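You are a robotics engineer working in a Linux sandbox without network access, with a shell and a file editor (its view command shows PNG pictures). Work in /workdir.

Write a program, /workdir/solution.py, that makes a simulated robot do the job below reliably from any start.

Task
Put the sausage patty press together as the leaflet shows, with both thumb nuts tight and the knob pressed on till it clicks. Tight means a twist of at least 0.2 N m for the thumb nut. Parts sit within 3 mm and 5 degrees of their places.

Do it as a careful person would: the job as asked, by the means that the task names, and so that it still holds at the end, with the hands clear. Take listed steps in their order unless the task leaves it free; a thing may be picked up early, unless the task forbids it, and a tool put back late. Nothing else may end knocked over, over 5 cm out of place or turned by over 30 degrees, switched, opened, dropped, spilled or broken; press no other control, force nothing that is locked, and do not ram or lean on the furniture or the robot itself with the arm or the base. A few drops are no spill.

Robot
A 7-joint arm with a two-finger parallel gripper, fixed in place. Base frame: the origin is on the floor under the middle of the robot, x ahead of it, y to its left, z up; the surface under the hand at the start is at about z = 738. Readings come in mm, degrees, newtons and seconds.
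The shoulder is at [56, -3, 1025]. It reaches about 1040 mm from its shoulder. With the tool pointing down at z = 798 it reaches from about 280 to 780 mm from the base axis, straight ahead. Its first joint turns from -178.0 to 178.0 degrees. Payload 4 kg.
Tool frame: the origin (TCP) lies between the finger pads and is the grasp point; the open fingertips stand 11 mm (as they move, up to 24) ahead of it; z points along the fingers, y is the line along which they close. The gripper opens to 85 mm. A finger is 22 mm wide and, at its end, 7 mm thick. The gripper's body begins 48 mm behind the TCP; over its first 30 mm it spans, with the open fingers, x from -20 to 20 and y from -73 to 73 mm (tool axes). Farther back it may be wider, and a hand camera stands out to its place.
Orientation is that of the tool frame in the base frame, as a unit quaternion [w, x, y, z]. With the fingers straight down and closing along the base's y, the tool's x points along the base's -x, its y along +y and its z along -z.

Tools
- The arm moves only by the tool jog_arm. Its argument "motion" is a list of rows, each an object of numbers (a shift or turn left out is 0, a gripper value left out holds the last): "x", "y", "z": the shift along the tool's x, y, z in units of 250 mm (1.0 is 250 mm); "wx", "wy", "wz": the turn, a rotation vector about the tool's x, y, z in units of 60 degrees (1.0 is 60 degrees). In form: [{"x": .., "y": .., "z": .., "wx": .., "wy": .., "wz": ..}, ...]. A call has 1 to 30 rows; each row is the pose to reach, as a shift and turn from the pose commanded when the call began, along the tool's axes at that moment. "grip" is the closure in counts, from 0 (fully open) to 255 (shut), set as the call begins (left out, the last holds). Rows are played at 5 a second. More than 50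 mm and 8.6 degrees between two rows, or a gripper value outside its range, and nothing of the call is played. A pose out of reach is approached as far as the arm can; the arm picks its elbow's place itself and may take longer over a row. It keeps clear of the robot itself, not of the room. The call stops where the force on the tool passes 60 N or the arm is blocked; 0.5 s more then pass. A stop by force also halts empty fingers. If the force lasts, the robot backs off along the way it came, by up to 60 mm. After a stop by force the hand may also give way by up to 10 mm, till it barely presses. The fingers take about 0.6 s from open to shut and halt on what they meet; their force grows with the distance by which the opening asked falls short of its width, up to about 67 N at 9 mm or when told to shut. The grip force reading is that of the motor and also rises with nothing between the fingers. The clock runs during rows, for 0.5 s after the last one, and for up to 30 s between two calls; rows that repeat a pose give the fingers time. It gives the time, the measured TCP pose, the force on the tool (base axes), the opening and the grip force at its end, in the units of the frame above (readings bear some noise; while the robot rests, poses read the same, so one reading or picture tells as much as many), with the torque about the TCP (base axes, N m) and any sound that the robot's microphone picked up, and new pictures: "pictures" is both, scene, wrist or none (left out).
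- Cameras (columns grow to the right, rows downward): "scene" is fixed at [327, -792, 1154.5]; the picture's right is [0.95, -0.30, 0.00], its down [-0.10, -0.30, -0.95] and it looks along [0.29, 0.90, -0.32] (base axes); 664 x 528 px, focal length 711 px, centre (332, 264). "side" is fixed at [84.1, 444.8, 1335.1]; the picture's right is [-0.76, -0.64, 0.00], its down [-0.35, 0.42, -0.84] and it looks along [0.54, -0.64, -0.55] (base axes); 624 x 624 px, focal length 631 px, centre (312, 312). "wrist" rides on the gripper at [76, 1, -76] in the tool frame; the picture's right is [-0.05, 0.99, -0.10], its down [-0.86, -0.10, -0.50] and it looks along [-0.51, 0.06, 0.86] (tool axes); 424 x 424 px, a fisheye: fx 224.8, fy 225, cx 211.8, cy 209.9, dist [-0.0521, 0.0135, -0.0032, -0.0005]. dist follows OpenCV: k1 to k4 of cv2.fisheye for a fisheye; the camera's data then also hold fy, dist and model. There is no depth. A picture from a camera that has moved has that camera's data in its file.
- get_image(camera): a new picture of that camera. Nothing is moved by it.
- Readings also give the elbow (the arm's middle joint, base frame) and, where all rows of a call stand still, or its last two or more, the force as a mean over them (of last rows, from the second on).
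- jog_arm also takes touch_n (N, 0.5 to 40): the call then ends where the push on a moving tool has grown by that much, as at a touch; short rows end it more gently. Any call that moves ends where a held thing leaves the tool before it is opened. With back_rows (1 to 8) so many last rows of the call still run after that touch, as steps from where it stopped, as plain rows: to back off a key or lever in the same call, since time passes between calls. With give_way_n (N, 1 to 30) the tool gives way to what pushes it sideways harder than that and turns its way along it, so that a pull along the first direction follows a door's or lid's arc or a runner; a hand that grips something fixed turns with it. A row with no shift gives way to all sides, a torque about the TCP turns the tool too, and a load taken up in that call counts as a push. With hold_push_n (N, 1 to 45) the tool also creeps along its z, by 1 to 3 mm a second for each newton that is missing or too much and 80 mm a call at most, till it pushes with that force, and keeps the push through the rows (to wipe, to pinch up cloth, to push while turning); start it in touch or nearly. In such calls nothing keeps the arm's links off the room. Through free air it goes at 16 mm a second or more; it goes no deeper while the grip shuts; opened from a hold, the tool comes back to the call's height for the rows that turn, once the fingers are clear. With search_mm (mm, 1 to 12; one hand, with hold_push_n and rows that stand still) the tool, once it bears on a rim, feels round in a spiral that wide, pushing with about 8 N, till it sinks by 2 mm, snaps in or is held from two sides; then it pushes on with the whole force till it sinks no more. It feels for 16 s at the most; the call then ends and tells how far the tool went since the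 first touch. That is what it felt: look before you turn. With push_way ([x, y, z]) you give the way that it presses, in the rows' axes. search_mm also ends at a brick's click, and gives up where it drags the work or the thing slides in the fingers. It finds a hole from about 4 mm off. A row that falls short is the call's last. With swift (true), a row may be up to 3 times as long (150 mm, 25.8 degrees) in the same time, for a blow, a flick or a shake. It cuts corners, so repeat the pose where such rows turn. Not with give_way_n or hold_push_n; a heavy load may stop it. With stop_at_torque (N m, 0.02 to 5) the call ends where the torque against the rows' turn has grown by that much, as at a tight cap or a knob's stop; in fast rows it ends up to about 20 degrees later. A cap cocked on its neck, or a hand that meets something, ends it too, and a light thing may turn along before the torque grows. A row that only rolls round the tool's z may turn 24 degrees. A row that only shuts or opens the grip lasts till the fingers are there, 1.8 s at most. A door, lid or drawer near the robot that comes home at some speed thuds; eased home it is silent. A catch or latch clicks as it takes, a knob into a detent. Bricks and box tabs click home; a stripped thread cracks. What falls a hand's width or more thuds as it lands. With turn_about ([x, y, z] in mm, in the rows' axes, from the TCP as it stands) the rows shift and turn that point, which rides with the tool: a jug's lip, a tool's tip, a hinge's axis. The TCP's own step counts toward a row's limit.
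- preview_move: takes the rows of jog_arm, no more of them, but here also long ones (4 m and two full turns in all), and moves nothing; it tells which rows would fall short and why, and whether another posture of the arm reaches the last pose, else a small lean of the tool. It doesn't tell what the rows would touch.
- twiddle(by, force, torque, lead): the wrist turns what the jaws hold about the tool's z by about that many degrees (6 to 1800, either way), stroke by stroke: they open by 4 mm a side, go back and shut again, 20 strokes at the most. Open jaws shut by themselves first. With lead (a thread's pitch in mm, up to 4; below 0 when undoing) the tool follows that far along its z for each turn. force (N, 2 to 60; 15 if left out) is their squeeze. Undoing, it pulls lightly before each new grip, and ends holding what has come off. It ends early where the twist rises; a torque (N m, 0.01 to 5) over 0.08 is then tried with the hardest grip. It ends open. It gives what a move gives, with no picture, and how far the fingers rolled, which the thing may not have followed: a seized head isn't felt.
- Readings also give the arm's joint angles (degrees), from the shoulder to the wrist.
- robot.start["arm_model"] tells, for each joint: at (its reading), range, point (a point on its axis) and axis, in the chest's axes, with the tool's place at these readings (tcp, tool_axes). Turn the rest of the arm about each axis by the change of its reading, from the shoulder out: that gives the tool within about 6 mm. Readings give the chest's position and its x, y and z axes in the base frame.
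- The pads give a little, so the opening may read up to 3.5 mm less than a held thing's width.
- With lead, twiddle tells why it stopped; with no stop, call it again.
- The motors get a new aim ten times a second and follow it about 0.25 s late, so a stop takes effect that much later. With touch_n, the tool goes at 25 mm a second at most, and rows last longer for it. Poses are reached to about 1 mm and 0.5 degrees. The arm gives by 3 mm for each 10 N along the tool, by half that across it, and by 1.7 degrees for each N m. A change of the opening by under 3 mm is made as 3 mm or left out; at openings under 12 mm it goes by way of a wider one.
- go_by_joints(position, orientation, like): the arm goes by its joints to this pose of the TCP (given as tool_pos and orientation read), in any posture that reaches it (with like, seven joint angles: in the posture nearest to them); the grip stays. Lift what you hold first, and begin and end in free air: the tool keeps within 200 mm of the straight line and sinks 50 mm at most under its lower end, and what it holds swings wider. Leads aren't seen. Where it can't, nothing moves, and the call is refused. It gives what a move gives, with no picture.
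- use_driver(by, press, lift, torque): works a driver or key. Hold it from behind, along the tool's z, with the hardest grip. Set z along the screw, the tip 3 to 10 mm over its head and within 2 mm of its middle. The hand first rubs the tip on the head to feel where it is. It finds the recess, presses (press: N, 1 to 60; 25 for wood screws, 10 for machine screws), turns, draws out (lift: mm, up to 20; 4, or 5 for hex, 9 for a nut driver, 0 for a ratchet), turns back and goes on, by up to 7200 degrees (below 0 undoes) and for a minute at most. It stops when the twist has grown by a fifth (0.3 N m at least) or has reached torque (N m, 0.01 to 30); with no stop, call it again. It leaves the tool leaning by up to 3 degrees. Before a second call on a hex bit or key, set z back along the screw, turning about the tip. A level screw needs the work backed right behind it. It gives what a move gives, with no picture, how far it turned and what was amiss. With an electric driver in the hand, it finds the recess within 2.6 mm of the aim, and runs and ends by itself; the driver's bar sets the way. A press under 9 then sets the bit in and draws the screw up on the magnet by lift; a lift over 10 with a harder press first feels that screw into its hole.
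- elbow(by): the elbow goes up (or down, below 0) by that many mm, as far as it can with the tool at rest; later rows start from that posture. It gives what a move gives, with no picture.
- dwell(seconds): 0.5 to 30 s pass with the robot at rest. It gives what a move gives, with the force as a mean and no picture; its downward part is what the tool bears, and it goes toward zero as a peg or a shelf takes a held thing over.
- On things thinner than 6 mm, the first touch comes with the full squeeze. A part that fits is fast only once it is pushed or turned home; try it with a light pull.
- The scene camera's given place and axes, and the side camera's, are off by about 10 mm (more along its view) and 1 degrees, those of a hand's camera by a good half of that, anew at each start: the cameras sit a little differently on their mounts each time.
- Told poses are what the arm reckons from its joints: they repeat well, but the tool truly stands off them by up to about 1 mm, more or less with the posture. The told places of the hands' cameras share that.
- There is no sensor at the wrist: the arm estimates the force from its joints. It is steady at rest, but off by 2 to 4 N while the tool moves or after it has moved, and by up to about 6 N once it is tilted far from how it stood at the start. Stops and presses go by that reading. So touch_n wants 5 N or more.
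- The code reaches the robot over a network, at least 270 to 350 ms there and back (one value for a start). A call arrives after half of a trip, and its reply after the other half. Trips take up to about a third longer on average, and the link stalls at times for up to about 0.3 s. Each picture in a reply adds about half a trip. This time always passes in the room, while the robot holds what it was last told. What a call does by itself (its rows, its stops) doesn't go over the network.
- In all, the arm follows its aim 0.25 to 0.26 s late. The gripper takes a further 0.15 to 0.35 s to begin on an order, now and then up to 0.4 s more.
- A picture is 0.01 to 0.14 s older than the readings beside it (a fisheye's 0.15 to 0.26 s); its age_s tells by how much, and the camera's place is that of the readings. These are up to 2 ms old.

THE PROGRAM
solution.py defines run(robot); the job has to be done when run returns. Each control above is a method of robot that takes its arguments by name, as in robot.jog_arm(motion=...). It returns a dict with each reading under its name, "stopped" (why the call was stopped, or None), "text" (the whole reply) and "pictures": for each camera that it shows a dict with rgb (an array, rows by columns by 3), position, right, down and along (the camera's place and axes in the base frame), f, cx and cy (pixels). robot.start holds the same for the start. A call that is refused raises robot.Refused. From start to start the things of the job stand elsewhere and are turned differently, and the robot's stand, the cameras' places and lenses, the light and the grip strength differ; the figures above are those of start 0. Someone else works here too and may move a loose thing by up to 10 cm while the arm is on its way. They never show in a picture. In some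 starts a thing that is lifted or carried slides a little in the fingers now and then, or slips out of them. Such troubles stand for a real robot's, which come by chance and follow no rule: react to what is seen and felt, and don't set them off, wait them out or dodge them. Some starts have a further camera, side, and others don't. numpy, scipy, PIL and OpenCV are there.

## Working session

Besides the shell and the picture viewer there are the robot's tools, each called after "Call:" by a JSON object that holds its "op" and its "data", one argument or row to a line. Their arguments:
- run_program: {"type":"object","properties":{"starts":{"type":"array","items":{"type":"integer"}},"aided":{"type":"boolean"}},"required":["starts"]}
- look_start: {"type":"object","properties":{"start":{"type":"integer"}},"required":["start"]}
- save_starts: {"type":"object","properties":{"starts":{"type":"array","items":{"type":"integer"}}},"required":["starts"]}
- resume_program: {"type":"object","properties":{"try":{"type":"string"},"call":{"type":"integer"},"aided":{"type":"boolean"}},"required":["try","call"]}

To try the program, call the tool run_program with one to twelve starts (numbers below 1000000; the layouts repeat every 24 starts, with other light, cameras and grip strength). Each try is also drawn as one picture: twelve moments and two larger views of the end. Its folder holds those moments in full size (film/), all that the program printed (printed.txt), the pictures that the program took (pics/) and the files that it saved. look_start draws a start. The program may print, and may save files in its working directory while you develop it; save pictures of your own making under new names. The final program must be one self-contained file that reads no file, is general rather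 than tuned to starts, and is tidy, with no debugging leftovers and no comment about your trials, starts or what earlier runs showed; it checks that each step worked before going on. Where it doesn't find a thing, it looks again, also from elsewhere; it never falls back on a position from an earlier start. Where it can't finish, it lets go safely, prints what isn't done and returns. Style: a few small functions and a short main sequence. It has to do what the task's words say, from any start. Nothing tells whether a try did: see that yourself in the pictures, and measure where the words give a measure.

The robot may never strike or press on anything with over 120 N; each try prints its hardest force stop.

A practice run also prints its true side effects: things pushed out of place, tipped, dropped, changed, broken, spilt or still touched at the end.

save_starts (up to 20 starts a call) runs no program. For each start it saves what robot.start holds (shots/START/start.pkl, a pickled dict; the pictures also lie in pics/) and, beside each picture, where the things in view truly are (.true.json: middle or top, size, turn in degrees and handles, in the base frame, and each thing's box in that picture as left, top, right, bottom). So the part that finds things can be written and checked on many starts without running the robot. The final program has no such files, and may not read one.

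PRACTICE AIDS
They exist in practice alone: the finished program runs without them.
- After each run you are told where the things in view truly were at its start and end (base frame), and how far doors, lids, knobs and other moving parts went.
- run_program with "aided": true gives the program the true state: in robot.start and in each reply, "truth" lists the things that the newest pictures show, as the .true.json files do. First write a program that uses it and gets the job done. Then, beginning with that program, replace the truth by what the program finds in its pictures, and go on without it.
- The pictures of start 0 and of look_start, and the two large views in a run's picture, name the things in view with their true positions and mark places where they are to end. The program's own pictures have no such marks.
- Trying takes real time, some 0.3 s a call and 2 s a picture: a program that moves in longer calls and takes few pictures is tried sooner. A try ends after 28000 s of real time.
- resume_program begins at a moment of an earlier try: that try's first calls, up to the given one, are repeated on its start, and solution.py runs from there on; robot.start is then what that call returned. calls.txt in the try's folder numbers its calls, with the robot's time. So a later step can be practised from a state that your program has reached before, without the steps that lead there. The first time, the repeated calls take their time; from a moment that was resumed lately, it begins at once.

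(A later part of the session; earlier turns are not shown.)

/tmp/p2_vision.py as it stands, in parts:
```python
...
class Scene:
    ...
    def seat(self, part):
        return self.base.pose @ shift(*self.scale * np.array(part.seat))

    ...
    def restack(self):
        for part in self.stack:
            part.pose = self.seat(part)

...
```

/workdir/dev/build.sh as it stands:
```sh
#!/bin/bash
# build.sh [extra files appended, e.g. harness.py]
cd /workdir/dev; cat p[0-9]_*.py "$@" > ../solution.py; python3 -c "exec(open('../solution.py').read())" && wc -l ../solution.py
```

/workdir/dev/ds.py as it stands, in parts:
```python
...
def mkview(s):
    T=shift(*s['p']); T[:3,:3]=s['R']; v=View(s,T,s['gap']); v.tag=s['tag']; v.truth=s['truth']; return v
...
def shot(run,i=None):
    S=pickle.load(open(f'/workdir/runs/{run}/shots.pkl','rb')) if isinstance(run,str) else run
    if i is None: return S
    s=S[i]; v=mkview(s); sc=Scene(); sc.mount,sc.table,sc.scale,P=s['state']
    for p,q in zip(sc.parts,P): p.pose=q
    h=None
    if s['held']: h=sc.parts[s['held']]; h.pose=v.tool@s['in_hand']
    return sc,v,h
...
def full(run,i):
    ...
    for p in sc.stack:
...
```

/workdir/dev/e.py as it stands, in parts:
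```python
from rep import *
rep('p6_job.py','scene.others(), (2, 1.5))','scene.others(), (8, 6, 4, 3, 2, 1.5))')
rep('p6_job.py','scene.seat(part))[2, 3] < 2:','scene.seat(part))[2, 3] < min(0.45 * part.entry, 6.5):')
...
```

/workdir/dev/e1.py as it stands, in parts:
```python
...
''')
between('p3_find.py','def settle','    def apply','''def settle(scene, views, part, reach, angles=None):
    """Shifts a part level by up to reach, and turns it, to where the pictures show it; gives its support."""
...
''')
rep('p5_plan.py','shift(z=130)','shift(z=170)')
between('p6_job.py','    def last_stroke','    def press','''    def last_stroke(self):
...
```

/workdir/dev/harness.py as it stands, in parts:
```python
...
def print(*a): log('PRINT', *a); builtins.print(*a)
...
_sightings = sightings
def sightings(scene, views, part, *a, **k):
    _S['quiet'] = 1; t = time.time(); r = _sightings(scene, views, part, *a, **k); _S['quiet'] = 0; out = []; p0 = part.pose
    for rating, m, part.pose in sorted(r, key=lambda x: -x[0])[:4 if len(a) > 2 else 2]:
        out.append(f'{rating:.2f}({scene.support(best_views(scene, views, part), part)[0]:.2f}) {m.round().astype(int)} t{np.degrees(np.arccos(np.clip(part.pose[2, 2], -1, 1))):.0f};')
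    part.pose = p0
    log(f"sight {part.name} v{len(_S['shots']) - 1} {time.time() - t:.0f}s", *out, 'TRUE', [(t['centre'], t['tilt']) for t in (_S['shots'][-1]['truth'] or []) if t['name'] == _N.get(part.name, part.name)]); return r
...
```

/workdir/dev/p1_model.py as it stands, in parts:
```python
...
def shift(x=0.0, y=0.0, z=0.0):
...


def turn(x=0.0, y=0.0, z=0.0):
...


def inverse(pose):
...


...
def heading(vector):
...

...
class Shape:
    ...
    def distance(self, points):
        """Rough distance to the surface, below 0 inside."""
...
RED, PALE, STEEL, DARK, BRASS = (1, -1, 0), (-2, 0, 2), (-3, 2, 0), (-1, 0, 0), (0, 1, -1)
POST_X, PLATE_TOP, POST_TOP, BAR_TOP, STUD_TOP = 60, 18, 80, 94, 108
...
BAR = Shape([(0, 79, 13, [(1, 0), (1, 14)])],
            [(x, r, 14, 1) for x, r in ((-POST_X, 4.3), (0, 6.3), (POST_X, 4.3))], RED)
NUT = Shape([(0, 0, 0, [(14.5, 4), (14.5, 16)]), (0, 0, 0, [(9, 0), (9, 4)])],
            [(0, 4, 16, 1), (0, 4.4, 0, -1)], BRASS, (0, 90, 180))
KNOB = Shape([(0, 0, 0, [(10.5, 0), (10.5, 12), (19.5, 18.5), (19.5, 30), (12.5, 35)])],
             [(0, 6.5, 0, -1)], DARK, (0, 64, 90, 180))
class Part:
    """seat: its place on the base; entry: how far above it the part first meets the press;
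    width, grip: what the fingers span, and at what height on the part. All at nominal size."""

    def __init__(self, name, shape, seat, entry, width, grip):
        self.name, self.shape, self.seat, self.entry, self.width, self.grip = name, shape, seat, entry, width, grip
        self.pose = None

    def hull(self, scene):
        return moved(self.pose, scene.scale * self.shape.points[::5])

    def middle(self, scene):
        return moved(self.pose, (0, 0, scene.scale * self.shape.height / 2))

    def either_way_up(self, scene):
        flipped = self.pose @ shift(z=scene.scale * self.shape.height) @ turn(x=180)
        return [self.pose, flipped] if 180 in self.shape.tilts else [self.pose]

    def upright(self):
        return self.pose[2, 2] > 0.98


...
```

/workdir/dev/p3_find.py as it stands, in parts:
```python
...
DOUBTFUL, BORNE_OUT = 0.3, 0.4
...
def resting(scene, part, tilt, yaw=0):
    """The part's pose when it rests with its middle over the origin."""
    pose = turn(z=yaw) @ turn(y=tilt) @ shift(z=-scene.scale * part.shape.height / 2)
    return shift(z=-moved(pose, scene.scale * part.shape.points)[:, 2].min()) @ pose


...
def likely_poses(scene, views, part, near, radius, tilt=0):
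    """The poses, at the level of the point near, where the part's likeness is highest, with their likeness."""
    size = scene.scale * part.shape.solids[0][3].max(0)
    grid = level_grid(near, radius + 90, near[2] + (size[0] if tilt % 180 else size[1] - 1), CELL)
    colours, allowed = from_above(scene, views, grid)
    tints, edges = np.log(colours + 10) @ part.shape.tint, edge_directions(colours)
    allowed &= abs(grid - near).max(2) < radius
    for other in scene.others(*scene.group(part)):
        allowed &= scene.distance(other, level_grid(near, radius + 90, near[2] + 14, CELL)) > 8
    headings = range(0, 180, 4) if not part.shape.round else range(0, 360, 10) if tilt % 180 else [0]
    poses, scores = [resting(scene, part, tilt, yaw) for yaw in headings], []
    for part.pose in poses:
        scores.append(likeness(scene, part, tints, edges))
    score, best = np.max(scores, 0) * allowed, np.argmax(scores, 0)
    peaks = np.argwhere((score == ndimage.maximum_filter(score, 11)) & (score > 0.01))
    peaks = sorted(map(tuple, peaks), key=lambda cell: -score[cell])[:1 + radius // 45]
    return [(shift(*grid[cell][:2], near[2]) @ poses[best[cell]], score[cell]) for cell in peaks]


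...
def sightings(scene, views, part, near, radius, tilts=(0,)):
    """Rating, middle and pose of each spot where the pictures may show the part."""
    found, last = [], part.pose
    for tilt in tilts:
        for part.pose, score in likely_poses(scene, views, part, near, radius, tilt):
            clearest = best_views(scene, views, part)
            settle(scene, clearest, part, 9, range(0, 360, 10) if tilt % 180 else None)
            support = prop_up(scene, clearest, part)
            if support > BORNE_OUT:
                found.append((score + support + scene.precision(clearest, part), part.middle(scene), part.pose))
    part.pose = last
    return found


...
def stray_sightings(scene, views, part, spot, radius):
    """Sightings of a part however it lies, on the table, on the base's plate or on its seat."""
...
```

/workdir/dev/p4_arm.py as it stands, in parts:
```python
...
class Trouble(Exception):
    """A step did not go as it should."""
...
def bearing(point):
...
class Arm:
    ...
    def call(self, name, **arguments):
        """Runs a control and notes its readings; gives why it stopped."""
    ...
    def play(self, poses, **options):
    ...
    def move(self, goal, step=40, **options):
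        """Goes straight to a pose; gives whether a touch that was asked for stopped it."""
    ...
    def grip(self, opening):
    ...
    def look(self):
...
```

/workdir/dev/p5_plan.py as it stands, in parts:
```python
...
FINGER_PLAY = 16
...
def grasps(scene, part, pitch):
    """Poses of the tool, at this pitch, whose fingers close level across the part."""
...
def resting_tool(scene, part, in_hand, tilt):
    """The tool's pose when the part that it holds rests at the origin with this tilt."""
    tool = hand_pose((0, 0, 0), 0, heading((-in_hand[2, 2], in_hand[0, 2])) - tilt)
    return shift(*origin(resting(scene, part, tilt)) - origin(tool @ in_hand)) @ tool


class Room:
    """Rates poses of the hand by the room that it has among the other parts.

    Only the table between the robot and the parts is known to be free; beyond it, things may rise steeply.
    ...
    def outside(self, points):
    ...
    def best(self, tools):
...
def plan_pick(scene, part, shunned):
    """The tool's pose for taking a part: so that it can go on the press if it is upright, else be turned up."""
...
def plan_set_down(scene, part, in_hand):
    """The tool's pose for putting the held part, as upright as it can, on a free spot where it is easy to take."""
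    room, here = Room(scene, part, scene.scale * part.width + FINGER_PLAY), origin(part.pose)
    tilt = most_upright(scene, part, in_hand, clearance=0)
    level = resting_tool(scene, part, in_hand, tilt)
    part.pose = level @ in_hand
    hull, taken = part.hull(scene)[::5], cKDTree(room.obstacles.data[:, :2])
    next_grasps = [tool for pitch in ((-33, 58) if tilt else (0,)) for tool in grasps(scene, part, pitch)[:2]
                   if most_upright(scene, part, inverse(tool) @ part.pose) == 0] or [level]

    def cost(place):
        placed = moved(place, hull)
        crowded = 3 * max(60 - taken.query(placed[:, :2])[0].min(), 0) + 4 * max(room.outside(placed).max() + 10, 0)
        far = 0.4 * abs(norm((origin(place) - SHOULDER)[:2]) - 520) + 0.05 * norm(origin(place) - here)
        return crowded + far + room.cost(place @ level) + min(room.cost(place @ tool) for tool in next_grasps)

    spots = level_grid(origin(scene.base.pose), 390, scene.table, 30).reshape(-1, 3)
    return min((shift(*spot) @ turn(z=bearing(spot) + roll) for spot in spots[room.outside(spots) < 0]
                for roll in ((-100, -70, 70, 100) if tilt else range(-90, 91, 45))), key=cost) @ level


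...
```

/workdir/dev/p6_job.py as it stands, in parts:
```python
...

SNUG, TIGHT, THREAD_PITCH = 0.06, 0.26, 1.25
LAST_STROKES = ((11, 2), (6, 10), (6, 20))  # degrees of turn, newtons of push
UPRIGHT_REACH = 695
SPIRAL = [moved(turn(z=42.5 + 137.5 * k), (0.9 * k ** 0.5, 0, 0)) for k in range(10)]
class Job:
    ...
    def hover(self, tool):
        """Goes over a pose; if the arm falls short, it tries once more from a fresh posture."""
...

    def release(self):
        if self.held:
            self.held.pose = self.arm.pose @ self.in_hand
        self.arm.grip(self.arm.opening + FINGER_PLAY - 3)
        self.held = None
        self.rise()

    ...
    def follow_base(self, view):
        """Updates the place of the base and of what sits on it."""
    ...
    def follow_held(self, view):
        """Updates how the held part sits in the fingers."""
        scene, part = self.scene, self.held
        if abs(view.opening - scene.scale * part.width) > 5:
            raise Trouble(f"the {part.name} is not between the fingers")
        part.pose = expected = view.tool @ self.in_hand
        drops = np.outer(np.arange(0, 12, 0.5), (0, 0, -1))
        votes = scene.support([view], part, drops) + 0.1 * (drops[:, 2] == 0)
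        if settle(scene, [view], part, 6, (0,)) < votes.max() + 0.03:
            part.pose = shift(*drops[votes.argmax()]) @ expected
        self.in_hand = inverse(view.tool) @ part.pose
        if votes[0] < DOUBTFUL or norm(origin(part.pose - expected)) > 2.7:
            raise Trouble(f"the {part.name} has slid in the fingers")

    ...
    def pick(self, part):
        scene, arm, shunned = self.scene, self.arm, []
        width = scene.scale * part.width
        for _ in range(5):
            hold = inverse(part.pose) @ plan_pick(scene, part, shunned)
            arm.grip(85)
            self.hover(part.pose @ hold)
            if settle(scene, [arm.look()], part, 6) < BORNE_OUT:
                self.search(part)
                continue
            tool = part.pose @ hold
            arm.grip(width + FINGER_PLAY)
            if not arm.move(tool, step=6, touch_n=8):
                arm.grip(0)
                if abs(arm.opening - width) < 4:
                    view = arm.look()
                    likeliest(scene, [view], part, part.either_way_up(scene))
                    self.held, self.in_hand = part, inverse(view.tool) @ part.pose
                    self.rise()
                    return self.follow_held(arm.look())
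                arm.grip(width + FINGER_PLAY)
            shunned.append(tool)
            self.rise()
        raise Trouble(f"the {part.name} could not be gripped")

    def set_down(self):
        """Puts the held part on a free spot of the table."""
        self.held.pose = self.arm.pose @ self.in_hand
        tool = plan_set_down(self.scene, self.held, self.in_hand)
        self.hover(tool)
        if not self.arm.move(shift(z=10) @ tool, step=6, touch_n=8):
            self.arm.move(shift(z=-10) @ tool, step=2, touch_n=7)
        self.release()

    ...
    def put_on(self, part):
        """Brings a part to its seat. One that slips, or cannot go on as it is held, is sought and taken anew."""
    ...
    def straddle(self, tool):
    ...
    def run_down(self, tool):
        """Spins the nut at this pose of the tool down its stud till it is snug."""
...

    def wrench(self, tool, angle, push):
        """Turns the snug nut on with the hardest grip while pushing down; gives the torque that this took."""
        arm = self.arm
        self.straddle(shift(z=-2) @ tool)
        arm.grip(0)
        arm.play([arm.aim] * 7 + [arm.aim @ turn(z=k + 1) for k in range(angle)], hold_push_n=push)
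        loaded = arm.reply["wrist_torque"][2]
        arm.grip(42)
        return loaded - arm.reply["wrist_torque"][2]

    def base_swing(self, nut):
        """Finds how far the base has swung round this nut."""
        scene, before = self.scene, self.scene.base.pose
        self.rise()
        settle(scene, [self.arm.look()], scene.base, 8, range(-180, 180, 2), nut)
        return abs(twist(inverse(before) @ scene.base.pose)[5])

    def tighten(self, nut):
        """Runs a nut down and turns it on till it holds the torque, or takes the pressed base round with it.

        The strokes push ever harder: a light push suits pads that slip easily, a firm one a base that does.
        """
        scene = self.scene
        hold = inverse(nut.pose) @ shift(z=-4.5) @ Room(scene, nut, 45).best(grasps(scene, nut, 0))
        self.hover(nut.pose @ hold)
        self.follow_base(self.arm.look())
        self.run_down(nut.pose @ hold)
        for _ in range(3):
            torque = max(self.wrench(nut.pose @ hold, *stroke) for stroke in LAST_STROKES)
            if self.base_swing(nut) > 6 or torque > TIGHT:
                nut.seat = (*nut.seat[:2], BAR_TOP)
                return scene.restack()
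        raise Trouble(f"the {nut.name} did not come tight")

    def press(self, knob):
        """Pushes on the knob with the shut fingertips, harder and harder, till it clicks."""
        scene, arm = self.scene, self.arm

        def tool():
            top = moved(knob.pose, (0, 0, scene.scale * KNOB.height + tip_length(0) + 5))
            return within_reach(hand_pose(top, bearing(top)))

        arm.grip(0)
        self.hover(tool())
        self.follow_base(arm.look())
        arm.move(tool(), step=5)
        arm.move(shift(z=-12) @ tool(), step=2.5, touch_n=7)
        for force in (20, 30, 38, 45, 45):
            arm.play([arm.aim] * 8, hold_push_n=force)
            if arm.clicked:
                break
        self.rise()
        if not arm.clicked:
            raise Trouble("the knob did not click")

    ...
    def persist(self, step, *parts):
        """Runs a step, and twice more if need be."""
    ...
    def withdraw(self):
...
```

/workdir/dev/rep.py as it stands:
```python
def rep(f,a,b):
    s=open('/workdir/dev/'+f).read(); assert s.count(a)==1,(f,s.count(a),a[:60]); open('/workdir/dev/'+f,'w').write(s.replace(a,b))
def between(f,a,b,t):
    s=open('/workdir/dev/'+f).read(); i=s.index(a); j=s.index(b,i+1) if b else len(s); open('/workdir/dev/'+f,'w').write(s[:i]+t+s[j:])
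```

View /workdir/dev/a.png

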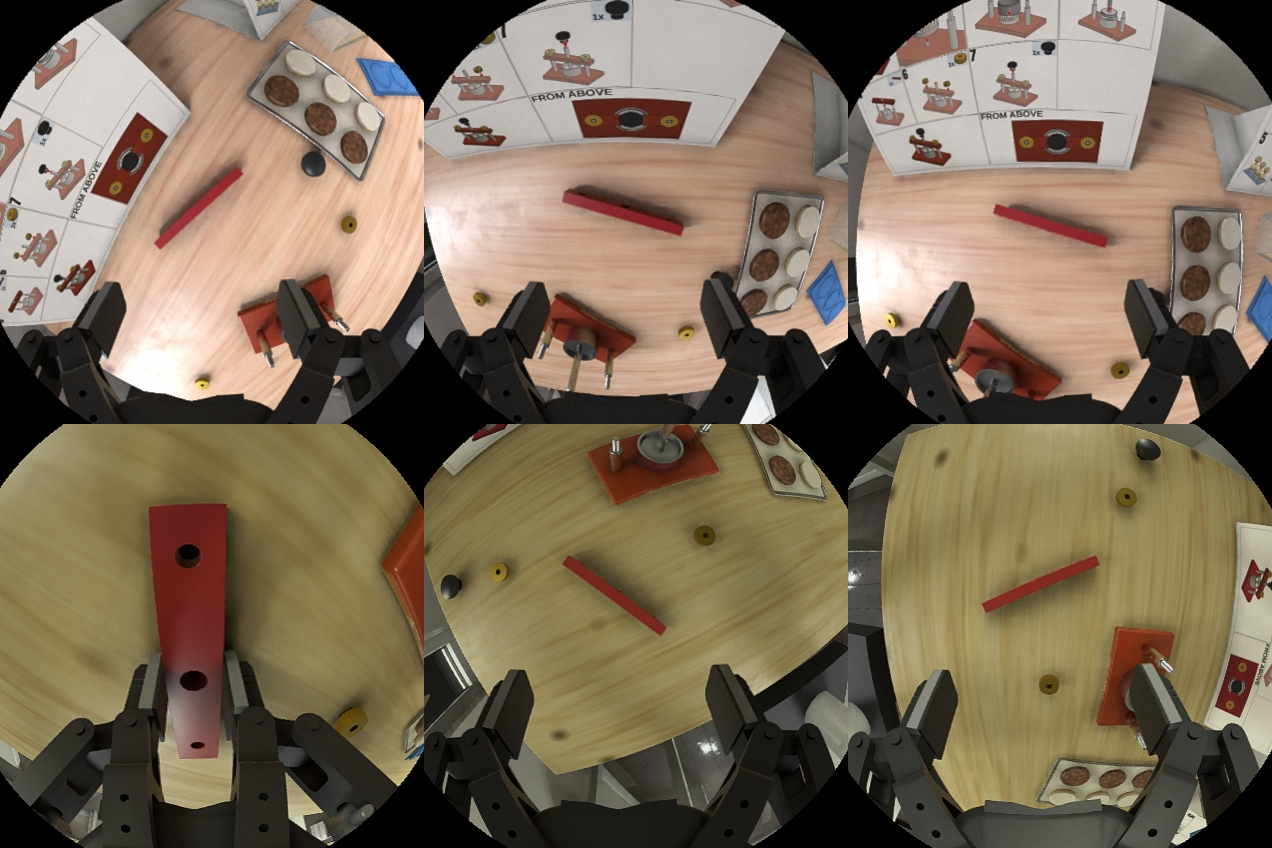

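```bash
cd /workdir/dev && python3 - <<'EOF'
from rep import *
rep('p1_model.py',"(POST_X, 4.3))], RED)","(POST_X, 4.3))], RED, (0, 90))")
rep('p1_model.py','''    width, grip: what the fingers span, and at what height on the part. All at nominal size."""

    def __init__(self, name, shape, seat, entry, width, grip):
        self.name, self.shape, self.seat, self.entry, self.width, self.grip = name, shape, seat, entry, width, grip
        self.pose = None
''','''    span, grip: what the fingers span, and at what height on the part. All at nominal size."""

    def __init__(self, name, shape, seat, entry, span, grip):
        self.name, self.shape, self.seat, self.entry, self.span, self.grip = name, shape, seat, entry, span, grip
        self.pose = None

    def width(self, scene):
        """Its true width between the fingers, as it lies."""
        on_edge = self.shape is BAR and abs(self.pose[2, 1]) > 0.7
        return scene.scale * (BAR.height if on_edge else self.span)
''')
for f in ('p5_plan.py','p6_job.py'):
    s=open(f).read(); print(f,s.count('scene.scale * part.width'),s.count('.width')); open(f,'w').write(s.replace('scene.scale * part.width','part.width(scene)'))
rep('p3_find.py','''    pose = turn(z=yaw) @ turn(y=tilt) @ shift(z=-scene.scale * part.shape.height / 2)
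''','''    tilted = turn(y=tilt) if part.shape.round else turn(x=tilt)
    pose = turn(z=yaw) @ tilted @ shift(z=-scene.scale * part.shape.height / 2)
''')
rep('p3_find.py','''    size = scene.scale * part.shape.solids[0][3].max(0)
''','''    _, _, half_width, profile = part.shape.solids[0]
    size = scene.scale * (profile.max(0) + (2 * half_width, 0))
''')
rep('p3_find.py','range(0, 360, 10) if tilt % 180 else None)','range(0, 360, 10) if part.shape.round and tilt % 180 else None)')
rep('p5_plan.py','''    """The tool's pose when the part that it holds rests at the origin with this tilt."""
''','''    """The tool's pose when the part that it holds rests at the origin with this tilt.

    The bar is not stood on its edge, but leant over so far that it tips onto its face.
    """
    if part.shape is BAR:
        tool = resting(scene, part, 0.6 * tilt) @ inverse(in_hand)
        return turn(z=-heading(tool[:, 0])) @ tool
''')
rep('p6_job.py','''    def release(self):
        if self.held:
            self.held.pose = self.arm.pose @ self.in_hand
        self.arm.grip(self.arm.opening + FINGER_PLAY - 3)
        self.held = None
''','''    def release(self, back=0):
        """Opens the fingers a little, draws them back by that much and rises."""
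        if self.held:
            self.held.pose = self.arm.pose @ self.in_hand
        self.arm.grip(self.arm.opening + FINGER_PLAY - 3)
        self.held = None
        if back:
            self.arm.move(self.arm.aim @ shift(z=-back), step=4)
''')
rep('p6_job.py','''step=2, touch_n=7)
        self.release()''','''step=2, touch_n=7)
        self.release(back=30)''')
rep('p6_job.py','SNUG, TIGHT, THREAD_PITCH = 0.06, 0.26, 1.25\nLAST_STROKES = ((11, 2), (6, 10), (6, 20))  # degrees of turn, newtons of push\n','SNUG, TIGHT, AMPLY_TIGHT = 0.06, 0.24, 0.42\nTHREAD_PITCH, STROKE = 1.25, 8\n')
between('p6_job.py','    def wrench(self','    def base_swing','''    def wrench(self, tool):
        """Turns the snug nut on by one stroke, pressing the base to the table; gives the torque that this took."""
        arm = self.arm
        self.straddle(shift(z=-2) @ tool)
        arm.grip(0)
        arm.play([arm.aim] * 7 + [arm.aim @ turn(z=k + 1) for k in range(STROKE)], hold_push_n=15)
        loaded = arm.reply["wrist_torque"][2]
        arm.grip(42)
        return loaded - arm.reply["wrist_torque"][2]

''')
between('p6_job.py','    def tighten(self','    def press','''    def tighten(self, nut):
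        """Runs a nut down and turns it on till it holds the torque, or takes the pressed base round with it.

        Each stroke begins where the last one ended, so that pads which slip come to bear on a flat of the nut.
        """
        scene, torque = self.scene, 0
        hold = inverse(nut.pose) @ shift(z=-4.5) @ Room(scene, nut, 45).best(grasps(scene, nut, 0))
        self.hover(nut.pose @ hold)
        self.follow_base(self.arm.look())
        self.run_down(nut.pose @ hold)
        self.base_swing(nut)
        for count, enough in enumerate([AMPLY_TIGHT] * 4 + [TIGHT] * 4):
            torque = max(torque, self.wrench(nut.pose @ hold @ turn(z=(count - 2) * STROKE)))
            if self.base_swing(nut) > 3.5 or torque > enough:
                nut.seat = (*nut.seat[:2], BAR_TOP)
                return scene.restack()
        raise Trouble(f"the {nut.name} did not come tight")

''')
EOF
./build.sh harness.py; cat > t37.py <<'EOF'
from ds import *
for r,far,close in (('050_start1031',(38,39),(40,41,42,43)),('050_start1040',(43,44),None)):
    sc,v,h=full(r,far[0]); S=shot(r); bar=sc.parts[4]; spot=bar.middle(sc)
    print([ (t['centre'],t['yaw']) for t in v.truth if t['name']=='cross bar'])
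    for idx,rad in ((far,150),(close,40)):
        if not idx: continue
        V=[mkview(S[i]) for i in idx]
        F=sorted(stray_sightings(sc,V,bar,spot,rad),key=lambda x:-x[0])
        for a,m,p in F[:4]: print('  ',round(a,2),m,round(p[2,1],2),round(heading(p[:,0]),1))
        spot=F[0][1]; print()
EOF
python3 t37.py
```

```text
p5_plan.py 3 3
p6_job.py 2 2
1244 ../solution.py
[([754.0, 107.0, 762.0], 80.0)]
   2.96 [754.36 107.23 763.34] 1.0 80.1
   2.05 [851.36  88.07 763.34] 1.0 95.9
   2.02 [846.87 130.38 763.34] 1.0 96.1
   1.97 [760.17 102.01 756.61] 0.0 80.1

   2.9 [754.39 107.15 763.34] 1.0 80.2
   1.92 [758.12 107.36 756.61] 0.0 79.8

[([471.0, 326.0, 760.0], -151.0)]
   2.69 [472.46 326.11 760.72] 1.0 29.1
   1.91 [588.36 207.88 770.92] 0.0 91.4
   1.44 [579.44 208.38 777.42] 1.0 91.1
   1.23 [624.46 196.3  828.44] 0.0 95.6
```

```bash
cd /workdir/dev && grep -h "sight cross bar" ../runs/0{25,26,27,33,36,48,50}_*/log.txt | awk '$6 ~ /\(/ {split($6,a,"("); printf "%.1f\n", a[1]}' | sort | uniq -c | tr -s ' \n' ' '; echo; for f in ../runs/0{25,26,27,33,36}_*/log.txt; do grep -m1 "sight cross bar" $f | awk '{printf "%s ", $6}'; done; echo; cat > exp_resume.py <<'EOF'

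def run(robot):
    import pickle
    job = Job(robot); sc = job.scene; job.arm.call("dwell", seconds=0.5); job.arm.aim = job.arm.pose
    sc.mount, sc.table, sc.scale, sc.free, P = pickle.loads(STATE)
    for p, (q, on) in zip(sc.parts, P):
        p.pose = q
        if on: sc.stack.append(p)
    try:
        for part in job.scene.parts[1:]:
            if part in sc.stack: continue
            job.put_on(part)
            if part.shape is NUT:
                job.persist(job.tighten, part)
            if part.shape is KNOB:
                job.persist(job.press, part)
        job.persist(job.inspect)
    except Trouble as trouble:
        print('NOT DONE', trouble)
    job.withdraw()
EOF
cat > mkres.sh <<'EOF'
#!/bin/bash
# mkres.sh RUN CALL : builds a solution that goes on with the job from that call (harness state before it)
cd /workdir/dev; python3 - "$@" <<'PY'
import glob,sys
f=max((int(f.split('state')[-1][:-4]),f) for f in glob.glob(f'../runs/{sys.argv[1]}/state*.pkl') if int(f.split('state')[-1][:-4])<=int(sys.argv[2]))[1]
open('exp_state.py','w').write('\nSTATE = %r\n'%open(f,'rb').read())
PY
./build.sh exp_state.py exp_resume.py harness.py
EOF
chmod +x mkres.sh; ./mkres.sh 050_start1031 153
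```

```text
 5 1.4 1 1.5 6 1.6 19 1.7 31 1.8 53 1.9 22 2.0 13 2.1 9 2.2 3 2.3 1 2.5 5 2.6 10 2.7 8 2.8 37 2.9 70 3.0 3 3.1 
2.97(0.89) 2.85(0.86) 2.90(0.87) 2.89(0.90) 2.69(0.82) 3.00(0.92) 2.94(0.89) 2.74(0.84) 2.89(0.83) 3.06(0.91) 2.86(0.89) 3.08(0.93) 3.01(0.91) 3.02(0.91) 2.70(0.83) 2.92(0.86) 2.77(0.88) 2.88(0.87) 2.99(0.91) 2.98(0.91) 3.01(0.90) 2.97(0.90) 2.96(0.90) 2.98(0.90) 3.01(0.92) 2.93(0.90) 2.95(0.90) 2.85(0.83) 3.02(0.92) 2.87(0.89) 3.01(0.90) 2.87(0.89) 2.83(0.83) 2.71(0.79) 2.88(0.86) 3.02(0.91) 2.84(0.89) 3.04(0.91) 2.96(0.89) 3.00(0.90) 2.74(0.83) 2.94(0.88) 2.88(0.89) 2.82(0.83) 2.80(0.86) 2.97(0.90) 3.04(0.93) 2.95(0.90) 3.03(0.91) 2.99(0.90) 2.97(0.88) 3.05(0.92) 3.01(0.92) 3.00(0.92) 
1266 ../solution.py
```

Call:
{"op": "resume_program", "data": {
  "try": "runs/050_start1031",
  "call": 153,
  "aided": true
}}

```text
start 1031: the program ran to its end; ended at 1457 s after 386 calls; force stops 0; side effects: none; picture: runs/051_start1031/film.png
truly, at the start (base frame, mm): press base middle [523.0, 157.0, 801.0], turned 59.0 degrees; grooved disc middle [483.0, 24.0, 755.0], turned -108.0 degrees; patty ring middle [673.0, 284.0, 766.0], turned 1.0 degrees; plunger middle [472.0, 329.0, 801.0], turned 66.0 degrees; cross bar middle [736.0, 110.0, 756.0], turned 71.0 degrees; thumb nut middle [546.0, 376.0, 757.0], turned 113.0 degrees; thumb nut middle [544.0, -25.0, 757.0], turned 42.0 degrees; press knob middle [663.0, -48.0, 766.0], turned -87.0 degrees; sausage patty middle [615.0, -137.0, 760.0], turned -149.0 degrees; sausage patty middle [691.0, -129.0, 760.0], turned -79.0 degrees; small sheet pan middle [695.0, -167.0, 753.0], turned -84.0 degrees; biscuit bottom middle [623.0, -215.0, 760.0], turned -174.0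 degrees; sausage patty middle [768.0, -120.0, 760.0], turned -9.0 degrees; biscuit bottom middle [700.0, -206.0, 760.0], turned -104.0 degrees; biscuit bottom middle [776.0, -198.0, 760.0], turned -34.0 degrees
truly, at the end (base frame, mm): press base middle [526.0, 163.0, 801.0], turned 47.0 degrees; grooved disc middle [525.0, 163.0, 772.0], turned -151.0 degrees; patty ring middle [525.0, 164.0, 784.0], turned -22.0 degrees; plunger middle [526.0, 164.0, 831.0], turned 38.0 degrees; cross bar middle [526.0, 164.0, 833.0], turned 47.0 degrees; thumb nut middle [486.0, 121.0, 847.0], turned -81.0 degrees; thumb nut middle [565.0, 205.0, 847.0], turned 84.0 degrees; press knob middle [526.0, 164.0, 888.0], turned -70.0 degrees; sausage patty middle [615.0, -137.0, 760.0], turned -149.0 degrees; sausage patty middle [691.0, -129.0, 760.0], turned -79.0 degrees
Trying again: the cross bar could not be gripped.
```

```bash
cd /workdir/dev && sed -n 1,60p ../runs/051_start1031/log.txt | cut -c1-190; grep WRENCH ../runs/051_start1031/log.txt
```

```text
 > put_on cross bar call 1
  > pick cross bar call 1
   settle cross bar v0 0.11->0.22 d(tool) [2.9 5.7 0. ] rot 1.5 err [-11.4   3.9  -5.4] tilt 0.0/90 yaw -7.9 
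   > search cross bar call 5
    sight cross bar v2 2s 2.97(0.89) [754 107 763] t90; 2.08(0.58) [851  89 763] t90; 2.06(0.57) [847 131 763] t90; 1.98(0.47) [760 103 757] t0; TRUE [([754.0, 107.0, 762.0], 90)]
    sight cross bar v6 1s 2.85(0.88) [754 107 763] t90; 1.79(0.44) [759 107 757] t0; TRUE [([754.0, 107.0, 762.0], 90)]
    settle cross bar v6 0.43->0.39 d(tool) [ 0.   1.9 -0.3] rot 1.7 err [ 3.3  0.7 -5.4] tilt 0.0/90 yaw 0.2 
    settle cross bar v6 0.89->0.89 d(tool) [ 0.   0.1 -0. ] rot 0.0 err [ 0.2 -0.1  1.3] tilt 90.0/90 yaw 0.1 
   settle cross bar v7 0.87->0.87 d(tool) [ 1.5 -0.1  0. ] rot 0.1 err [0.4 1.3 1.3] tilt 90.0/90 yaw 0.1 
   #31 jog_arm t 353 {'grip': 255} [753.9, 108.4, 778.9] F [-1.8, -0.6, 0.1] T [0.13, -0.26, -0.06] gap 13.5 j [-9.1 76.4 68.4] None   
   settle cross bar v8 0.86->0.87 d(tool) [ 1.5 -0.4  0. ] rot 0.0 err [0.3 2.8 1.3] tilt 90.0/90 yaw 0.1 
   #40 jog_arm t 372 {'grip': 255} [755.1, 110.4, 778.4] F [-1.4, -3.3, 1.0] T [0.33, -0.19, -0.13] gap 13.5 j [-9.1 77.1 68.5] None   
   settle cross bar v9 0.82->0.87 d(tool) [-3.   1.2  0. ] rot 0.0 err [ 0.  -0.3  1.3] tilt 90.0/90 yaw 0.1 
   #49 jog_arm t 390 {'grip': 255} [754.8, 106.7, 778.2] F [-0.6, -1.2, -1.0] T [0.06, -0.07, -0.12] gap 13.5 j [-9.  76.8 68.8] None   
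   settle cross bar v10 0.87->0.87 d(tool) [1.5 0.1 0. ] rot 0.0 err [0.4 1.1 1.3] tilt 90.0/90 yaw 0.0 
   #58 jog_arm t 409 {'grip': 255} [755.0, 107.7, 779.2] F [-0.3, 0.5, -1.1] T [-0.09, -0.11, -0.06] gap 13.5 j [-8.9 75.8 68.5] None   
  PRINT Trying again: the cross bar could not be gripped.
  > let_go call 60
  > search cross bar call 62
   sight cross bar v12 2s 2.93(0.87) [755 108 763] t90; 2.10(0.59) [847 131 763] t90; 2.10(0.52) [760 103 757] t0; 2.09(0.57) [851  93 763] t90; TRUE [([755.0, 107.0, 762.0], 90)]
   sight cross bar v16 1s 2.82(0.88) [755 107 763] t90; 1.86(0.43) [759 108 757] t0; TRUE [([755.0, 107.0, 762.0], 90)]
   settle cross bar v16 0.42->0.39 d(tool) [ 0.2  0.5 -0.1] rot 0.7 err [ 3.2  1.4 -5.4] tilt 0.0/90 yaw 0.2 
   settle cross bar v16 0.88->0.88 d(tool) [ 0.  0. -0.] rot 0.0 err [0.3 0.2 1.3] tilt 90.0/90 yaw 0.2 
  > pick cross bar call 81
   settle cross bar v17 0.87->0.87 d(tool) [0.  0.2 0. ] rot 0.0 err [0.6 0.2 1.3] tilt 90.0/90 yaw 0.1 
   #88 jog_arm t 475 {'grip': 255} [756.0, 107.3, 779.3] F [-0.2, 0.2, 0.2] T [0.01, 0.02, -0.08] gap 13.5 j [-2.4 76.8 70.6] None   
   settle cross bar v18 0.61->0.84 d(tool) [-4.9  1.1  0. ] rot 0.0 err [-0.2 -4.9  1.3] tilt 90.0/90 yaw 0.1 
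   settle cross bar v19 0.81->0.85 d(tool) [4.2 0.  0. ] rot 0.0 err [ 0.7 -0.8  1. ] tilt 87.3/93 yaw 0.2 | was err [-0.1 -5.   1. ] tilt 87.3/93 yaw 0.2
  > insert call 93
  > let_go call 93
   #95 jog_arm t 483 {'grip': 255} [753.7, 107.1, 932.9] F [-0.4, 0.0, -2.0] T [-0.17, 0.04, -0.12] gap 13.5 j [-3.  87.4 70.6] None   
   > set_down call 95
    #98 jog_arm t 497 {'touch_n': 7} [724.4, 133.9, 777.2] F [0.3, -0.5, -1.0] T [0.08, 0.01, -0.12] gap 13.5 j [21.1  4.  34.6] stopped in row 11: the force on the tool changed by as much  
  > search cross bar call 101
   sight cross bar v21 2s 2.99(0.90) [730 133 757] t0; 2.07(0.57) [852  85 763] t90; 2.02(0.57) [847 131 763] t90; 1.97(0.59) [749 125 763] t90; TRUE [([729.0, 133.0, 756.0], 180)]
   sight cross bar v25 1s 3.03(0.92) [730 133 757] t0; TRUE [([729.0, 133.0, 756.0], 180)]
   settle cross bar v25 0.93->0.93 d(tool) [0.1 0.1 0. ] rot 0.0 err [0.5 0.1 0.6] tilt 0.0/180 yaw 0.4 
  > pick cross bar call 120
   settle cross bar v26 0.90->0.91 d(tool) [0.3 0.1 0. ] rot 0.0 err [0.7 0.4 0.6] tilt 0.0/180 yaw 0.4 
   #127 jog_arm t 562 {'grip': 255} [729.6, 133.7, 775.5] F [-2.1, 0.3, -0.7] T [-0.14, -0.22, -0.14] gap 26.8 j [ 9.4 70.5 73.2] None   
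   settle cross bar v27 0.84->0.89 d(tool) [-0.4  0.6 -0. ] rot 0.0 err [ 1.2 -0.2  0.6] tilt 0.0/180 yaw 0.4 
   settle cross bar v28 0.74->0.76 d(tool) [ 0.1 -0.3 -0. ] rot 0.0 err [0.3 0.3 0.6] tilt 0.1/180 yaw 0.4 | was err [0.6 0.2 0.6] tilt 0.1/180 yaw 0.4
  > insert call 132
   settle cross bar v29 0.73->0.77 d(tool) [ 0.4 -0.2  0. ] rot 0.0 err [1.1 0.3 0.6] tilt 0.1/180 yaw -0.0 | was err [ 1.1 -0.1  0.6] tilt 0.1/180 yaw -0.0
   settle base v29 0.88->0.89 d(tool) [ 0.4 -0.5  0. ] rot 0.4 err [-0.2  0.5  0.8] tilt 0.0/0 yaw 0.4 
   settle cross bar v30 0.72->0.77 d(tool) [ 0.8 -0.3  0. ] rot 0.0 err [0.9 0.1 0.9] tilt 0.1/180 yaw -0.0 | was err [ 0.7 -0.7  0.9] tilt 0.1/180 yaw -0.0
   settle base v30 0.87->0.87 d(tool) [0.2 0.3 0. ] rot 0.4 err [0.1 0.5 0.8] tilt 0.0/0 yaw 0.0 
   #140 jog_arm t 584 {'touch_n': 7} [522.9, 158.5, 852.4] F [-1.2, -0.7, 1.7] T [0.23, -0.01, -0.04] gap 26.8 j [13.8 50.4 49.5] stopped in row 28: the force on the tool changed by as much 
   settle cross bar v31 0.70->0.70 d(tool) [-0.3 -0.4 -0. ] rot 0.0 err [ 0.6 -0.6  0.6] tilt 0.0/180 yaw 0.0 
 > put_on first thumb nut call 144
  > pick first thumb nut call 144
   settle first thumb nut v32 0.67->0.69 d(tool) [0.1 0.3 0. ] rot 0.0 err [-0.1  0.3  0.6] tilt 0.0/0 
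   #151 jog_arm t 608 {'grip': 255} [545.6, 376.4, 775.9] F [-0.2, -1.3, -1.3] T [0.18, 0.12, 0.05] gap 28.8 j [  43.5   65.8 -102.8] None   
   settle first thumb nut v33 0.74->0.79 d(tool) [-0.3  0.4 -0. ] rot 0.0 err [-0.5  0.6  0.6] tilt 0.0/0 
   settle first thumb nut v33 0.12->0.20 d(tool) [-2.5  0.1 -0. ] rot 0.0 err [-0.2  2.7  0.6] tilt 180.0/0 
   settle first thumb nut v34 0.84->0.85 d(tool) [0.3 0.3 0. ] rot 0.0 err [ 0.1 -0.2  1.2] tilt 0.1/0 | was err [0.3 0.  1.2] tilt 0.1/0
  > insert call 156
   settle first thumb nut v35 0.75->0.79 d(tool) [0.5 0.1 0. ] rot 0.0 err [-0.2 -0.7  1.2] tilt 0.3/0 | was err [-0.8 -0.8  1.2] tilt 0.3/0
   settle base v35 0.75->0.75 d(tool) [-0.3 -0.  -0. ] rot 0.1 err [-0.1  0.4  0.8] tilt 0.0/0 yaw 0.1 
   settle first thumb nut v36 0.66->0.68 d(tool) [0.5 0.2 0. ] rot 0.0 err [-0.2 -0.8  0.5] tilt 0.3/0 | was err [-0.8 -0.7  0.5] tilt 0.3/0
  WRENCH 0.32 rel -116 base 59 -> rel -123 base 59
  WRENCH 0.26 rel -123 base 59 -> rel -124 base 58
  WRENCH 0.41 rel -124 base 58 -> rel -126 base 58
  WRENCH 0.49 rel -126 base 58 -> rel -128 base 54
  WRENCH 0.29 rel 52 base 54 -> rel 45 base 54
  WRENCH 0.36 rel 45 base 54 -> rel 40 base 52
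  WRENCH 0.33 rel 40 base 52 -> rel 37 base 47
```

```bash
cd /workdir/dev; python3 - <<'EOF'
from rep import *
rep('p6_job.py','''        width = part.width(scene)
        for _ in range(5):
            hold = inverse(part.pose) @ plan_pick(scene, part, shunned)
''','''        for _ in range(5):
            hold, width = inverse(part.pose) @ plan_pick(scene, part, shunned), part.width(scene)
''')
rep('p5_plan.py','''    return min((shift(*spot) @ turn(z=bearing(spot) + roll) for spot in spots[room.outside(spots) < 0]
                for roll in ((-100, -70, 70, 100) if tilt else range(-90, 91, 45))), key=cost) @ level
''','''    rolls = (-100, -70, 70, 100) if tilt and part.shape.round else range(-90, 91, 45)
    return min((shift(*spot) @ turn(z=bearing(spot) + roll) for spot in spots[room.outside(spots) < 0]
                for roll in rolls), key=cost) @ level
''')
EOF
cat > t37.py <<'EOF'
from ds import *
for r,idx,spots in (('050_start1031',(40,41,42,43),[(851,89),(847,131)]),('050_start1040',(45,46,47,48),[(588,208)])):
    sc,v,h=full(r,idx[0]); S=shot(r); bar=sc.parts[4]
    for spot in spots:
        V=[mkview(S[i]) for i in idx]
        F=sorted(stray_sightings(sc,V,bar,np.r_[spot,760],40),key=lambda x:-x[0])
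        for a,m,p in F[:3]: print('  ',round(a,2),m,round(p[2,1],2),round(heading(p[:,0]),1))
        print()
EOF
python3 t37.py; grep "sight cross bar" ../runs/050_start1040/log.txt | cut -c1-130 | sed -n 5,14p
```

```text
   1.9 [841.53  84.69 763.34] 1.0 96.5

   1.48 [854.09 126.3  756.61] 0.0 96.2

   2.64 [585.2  203.73 748.14] 0.99 90.9
   1.23 [627.53 197.97 828.44] 0.0 91.0

   sight cross bar v44 1s TRUE [([471.0, 326.0, 760.0], 90)]
   sight cross bar v44 1s 1.91(0.42) [588 208 771] t0; TRUE [([471.0, 326.0, 760.0], 90)]
   sight cross bar v48 0s TRUE [([471.0, 326.0, 760.0], 90)]
   sight cross bar v48 1s TRUE [([471.0, 326.0, 760.0], 90)]
   sight cross bar v52 0s TRUE [([471.0, 326.0, 760.0], 90)]
   sight cross bar v52 1s 1.45(0.41) [593 201 771] t0; TRUE [([471.0, 326.0, 760.0], 90)]
   sight cross bar v57 5s 1.76(0.48) [824 222 754] t0; 1.75(0.47) [827 184 754] t0; 1.17(0.41) [805 418 754] t0; TRUE [([471.0, 32
   sight cross bar v57 1s TRUE [([471.0, 326.0, 760.0], 90)]
   sight cross bar v61 0s TRUE [([471.0, 326.0, 760.0], 90)]
   sight cross bar v65 0s TRUE [([471.0, 326.0, 760.0], 90)]
```

```bash
cd /workdir/dev && python3 - <<'EOF'
from rep import *
rep('p3_find.py','''def sightings(scene''','''def sunk(scene, part):
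    """Whether a loose part would stick in the table or in the base."""
    hull = part.hull(scene)
    return part is not scene.base and min(hull[:, 2].min() - scene.table, scene.distance(scene.base, hull).min()) < -5


def sightings(scene''')
rep('p3_find.py','''            if support > BORNE_OUT:
''','''            if support > BORNE_OUT and not sunk(scene, part):
''')
rep('p1_model.py',"RED, (0, 90))","RED, (0, 90), convincing=2.1)")
EOF
python3 t37.py; cat t28.py; ./build.sh harness.py
```

```text
   1.9 [841.53  84.69 763.34] 1.0 96.5

   1.48 [854.09 126.3  756.61] 0.0 96.2

   1.63 [627.53 197.97 828.44] 0.0 91.0

# ratings in past search episodes (first 2 views, last 3 views)
from ds import *
import os, itertools
from multiprocessing import Pool
INV={v:k for k,v in NAMES.items()}
def one(run):
    S=shot(run); out=[]
    for tag,g in itertools.groupby(range(len(S)),key=lambda i:S[i]['tag']):
        g=list(g)
        if tag!='search' or S[g[0]-1]['tag']=='draw_nearer': continue
        sc=full(run,g[0])[0]
        if len(sc.stack)==7: continue
        p=sc.parts[len(sc.stack)+1]; name=[k for k,v in NAMES.items() if globals()[v] is p.shape][0]
        T=[t for i in g for t in S[i]['truth'] if t['name']==name and all(norm(o.middle(sc)-t['centre'])>6 for o in sc.others(p))]
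        if not T: continue
        c=np.array(T[-1]['centre']); o=f"{run[4:]} v{g[0]} {p.name.split()[-1]} t{T[-1]['tilt']}"
        for idx,spot,rad in((g[:2],p.middle(sc),150),(g[-3:],c,40)):
            F=sightings(sc,[mkview(S[i]) for i in idx],p,(*spot[:2],sc.table),rad,p.shape.tilts)
            t=max([(r,np.degrees(np.arccos(np.clip(P[2,2],-1,1)))) for r,m,P in F if norm(m-c)<25]+[(0,0)])
            o+=' | %.2f t%.0f F %.2f'%(*t,max([r for r,m,_ in F if norm(m-c)>=25]+[0]))
        out.append(o)
    return out
cv2.setNumThreads(1)
with Pool(2) as P:
    for l in P.imap(one,[r for r in sorted(os.listdir('../runs')) if r[:3] in sys.argv[1:]]):
        if l: print(*l,sep='\n')
1250 ../solution.py
```

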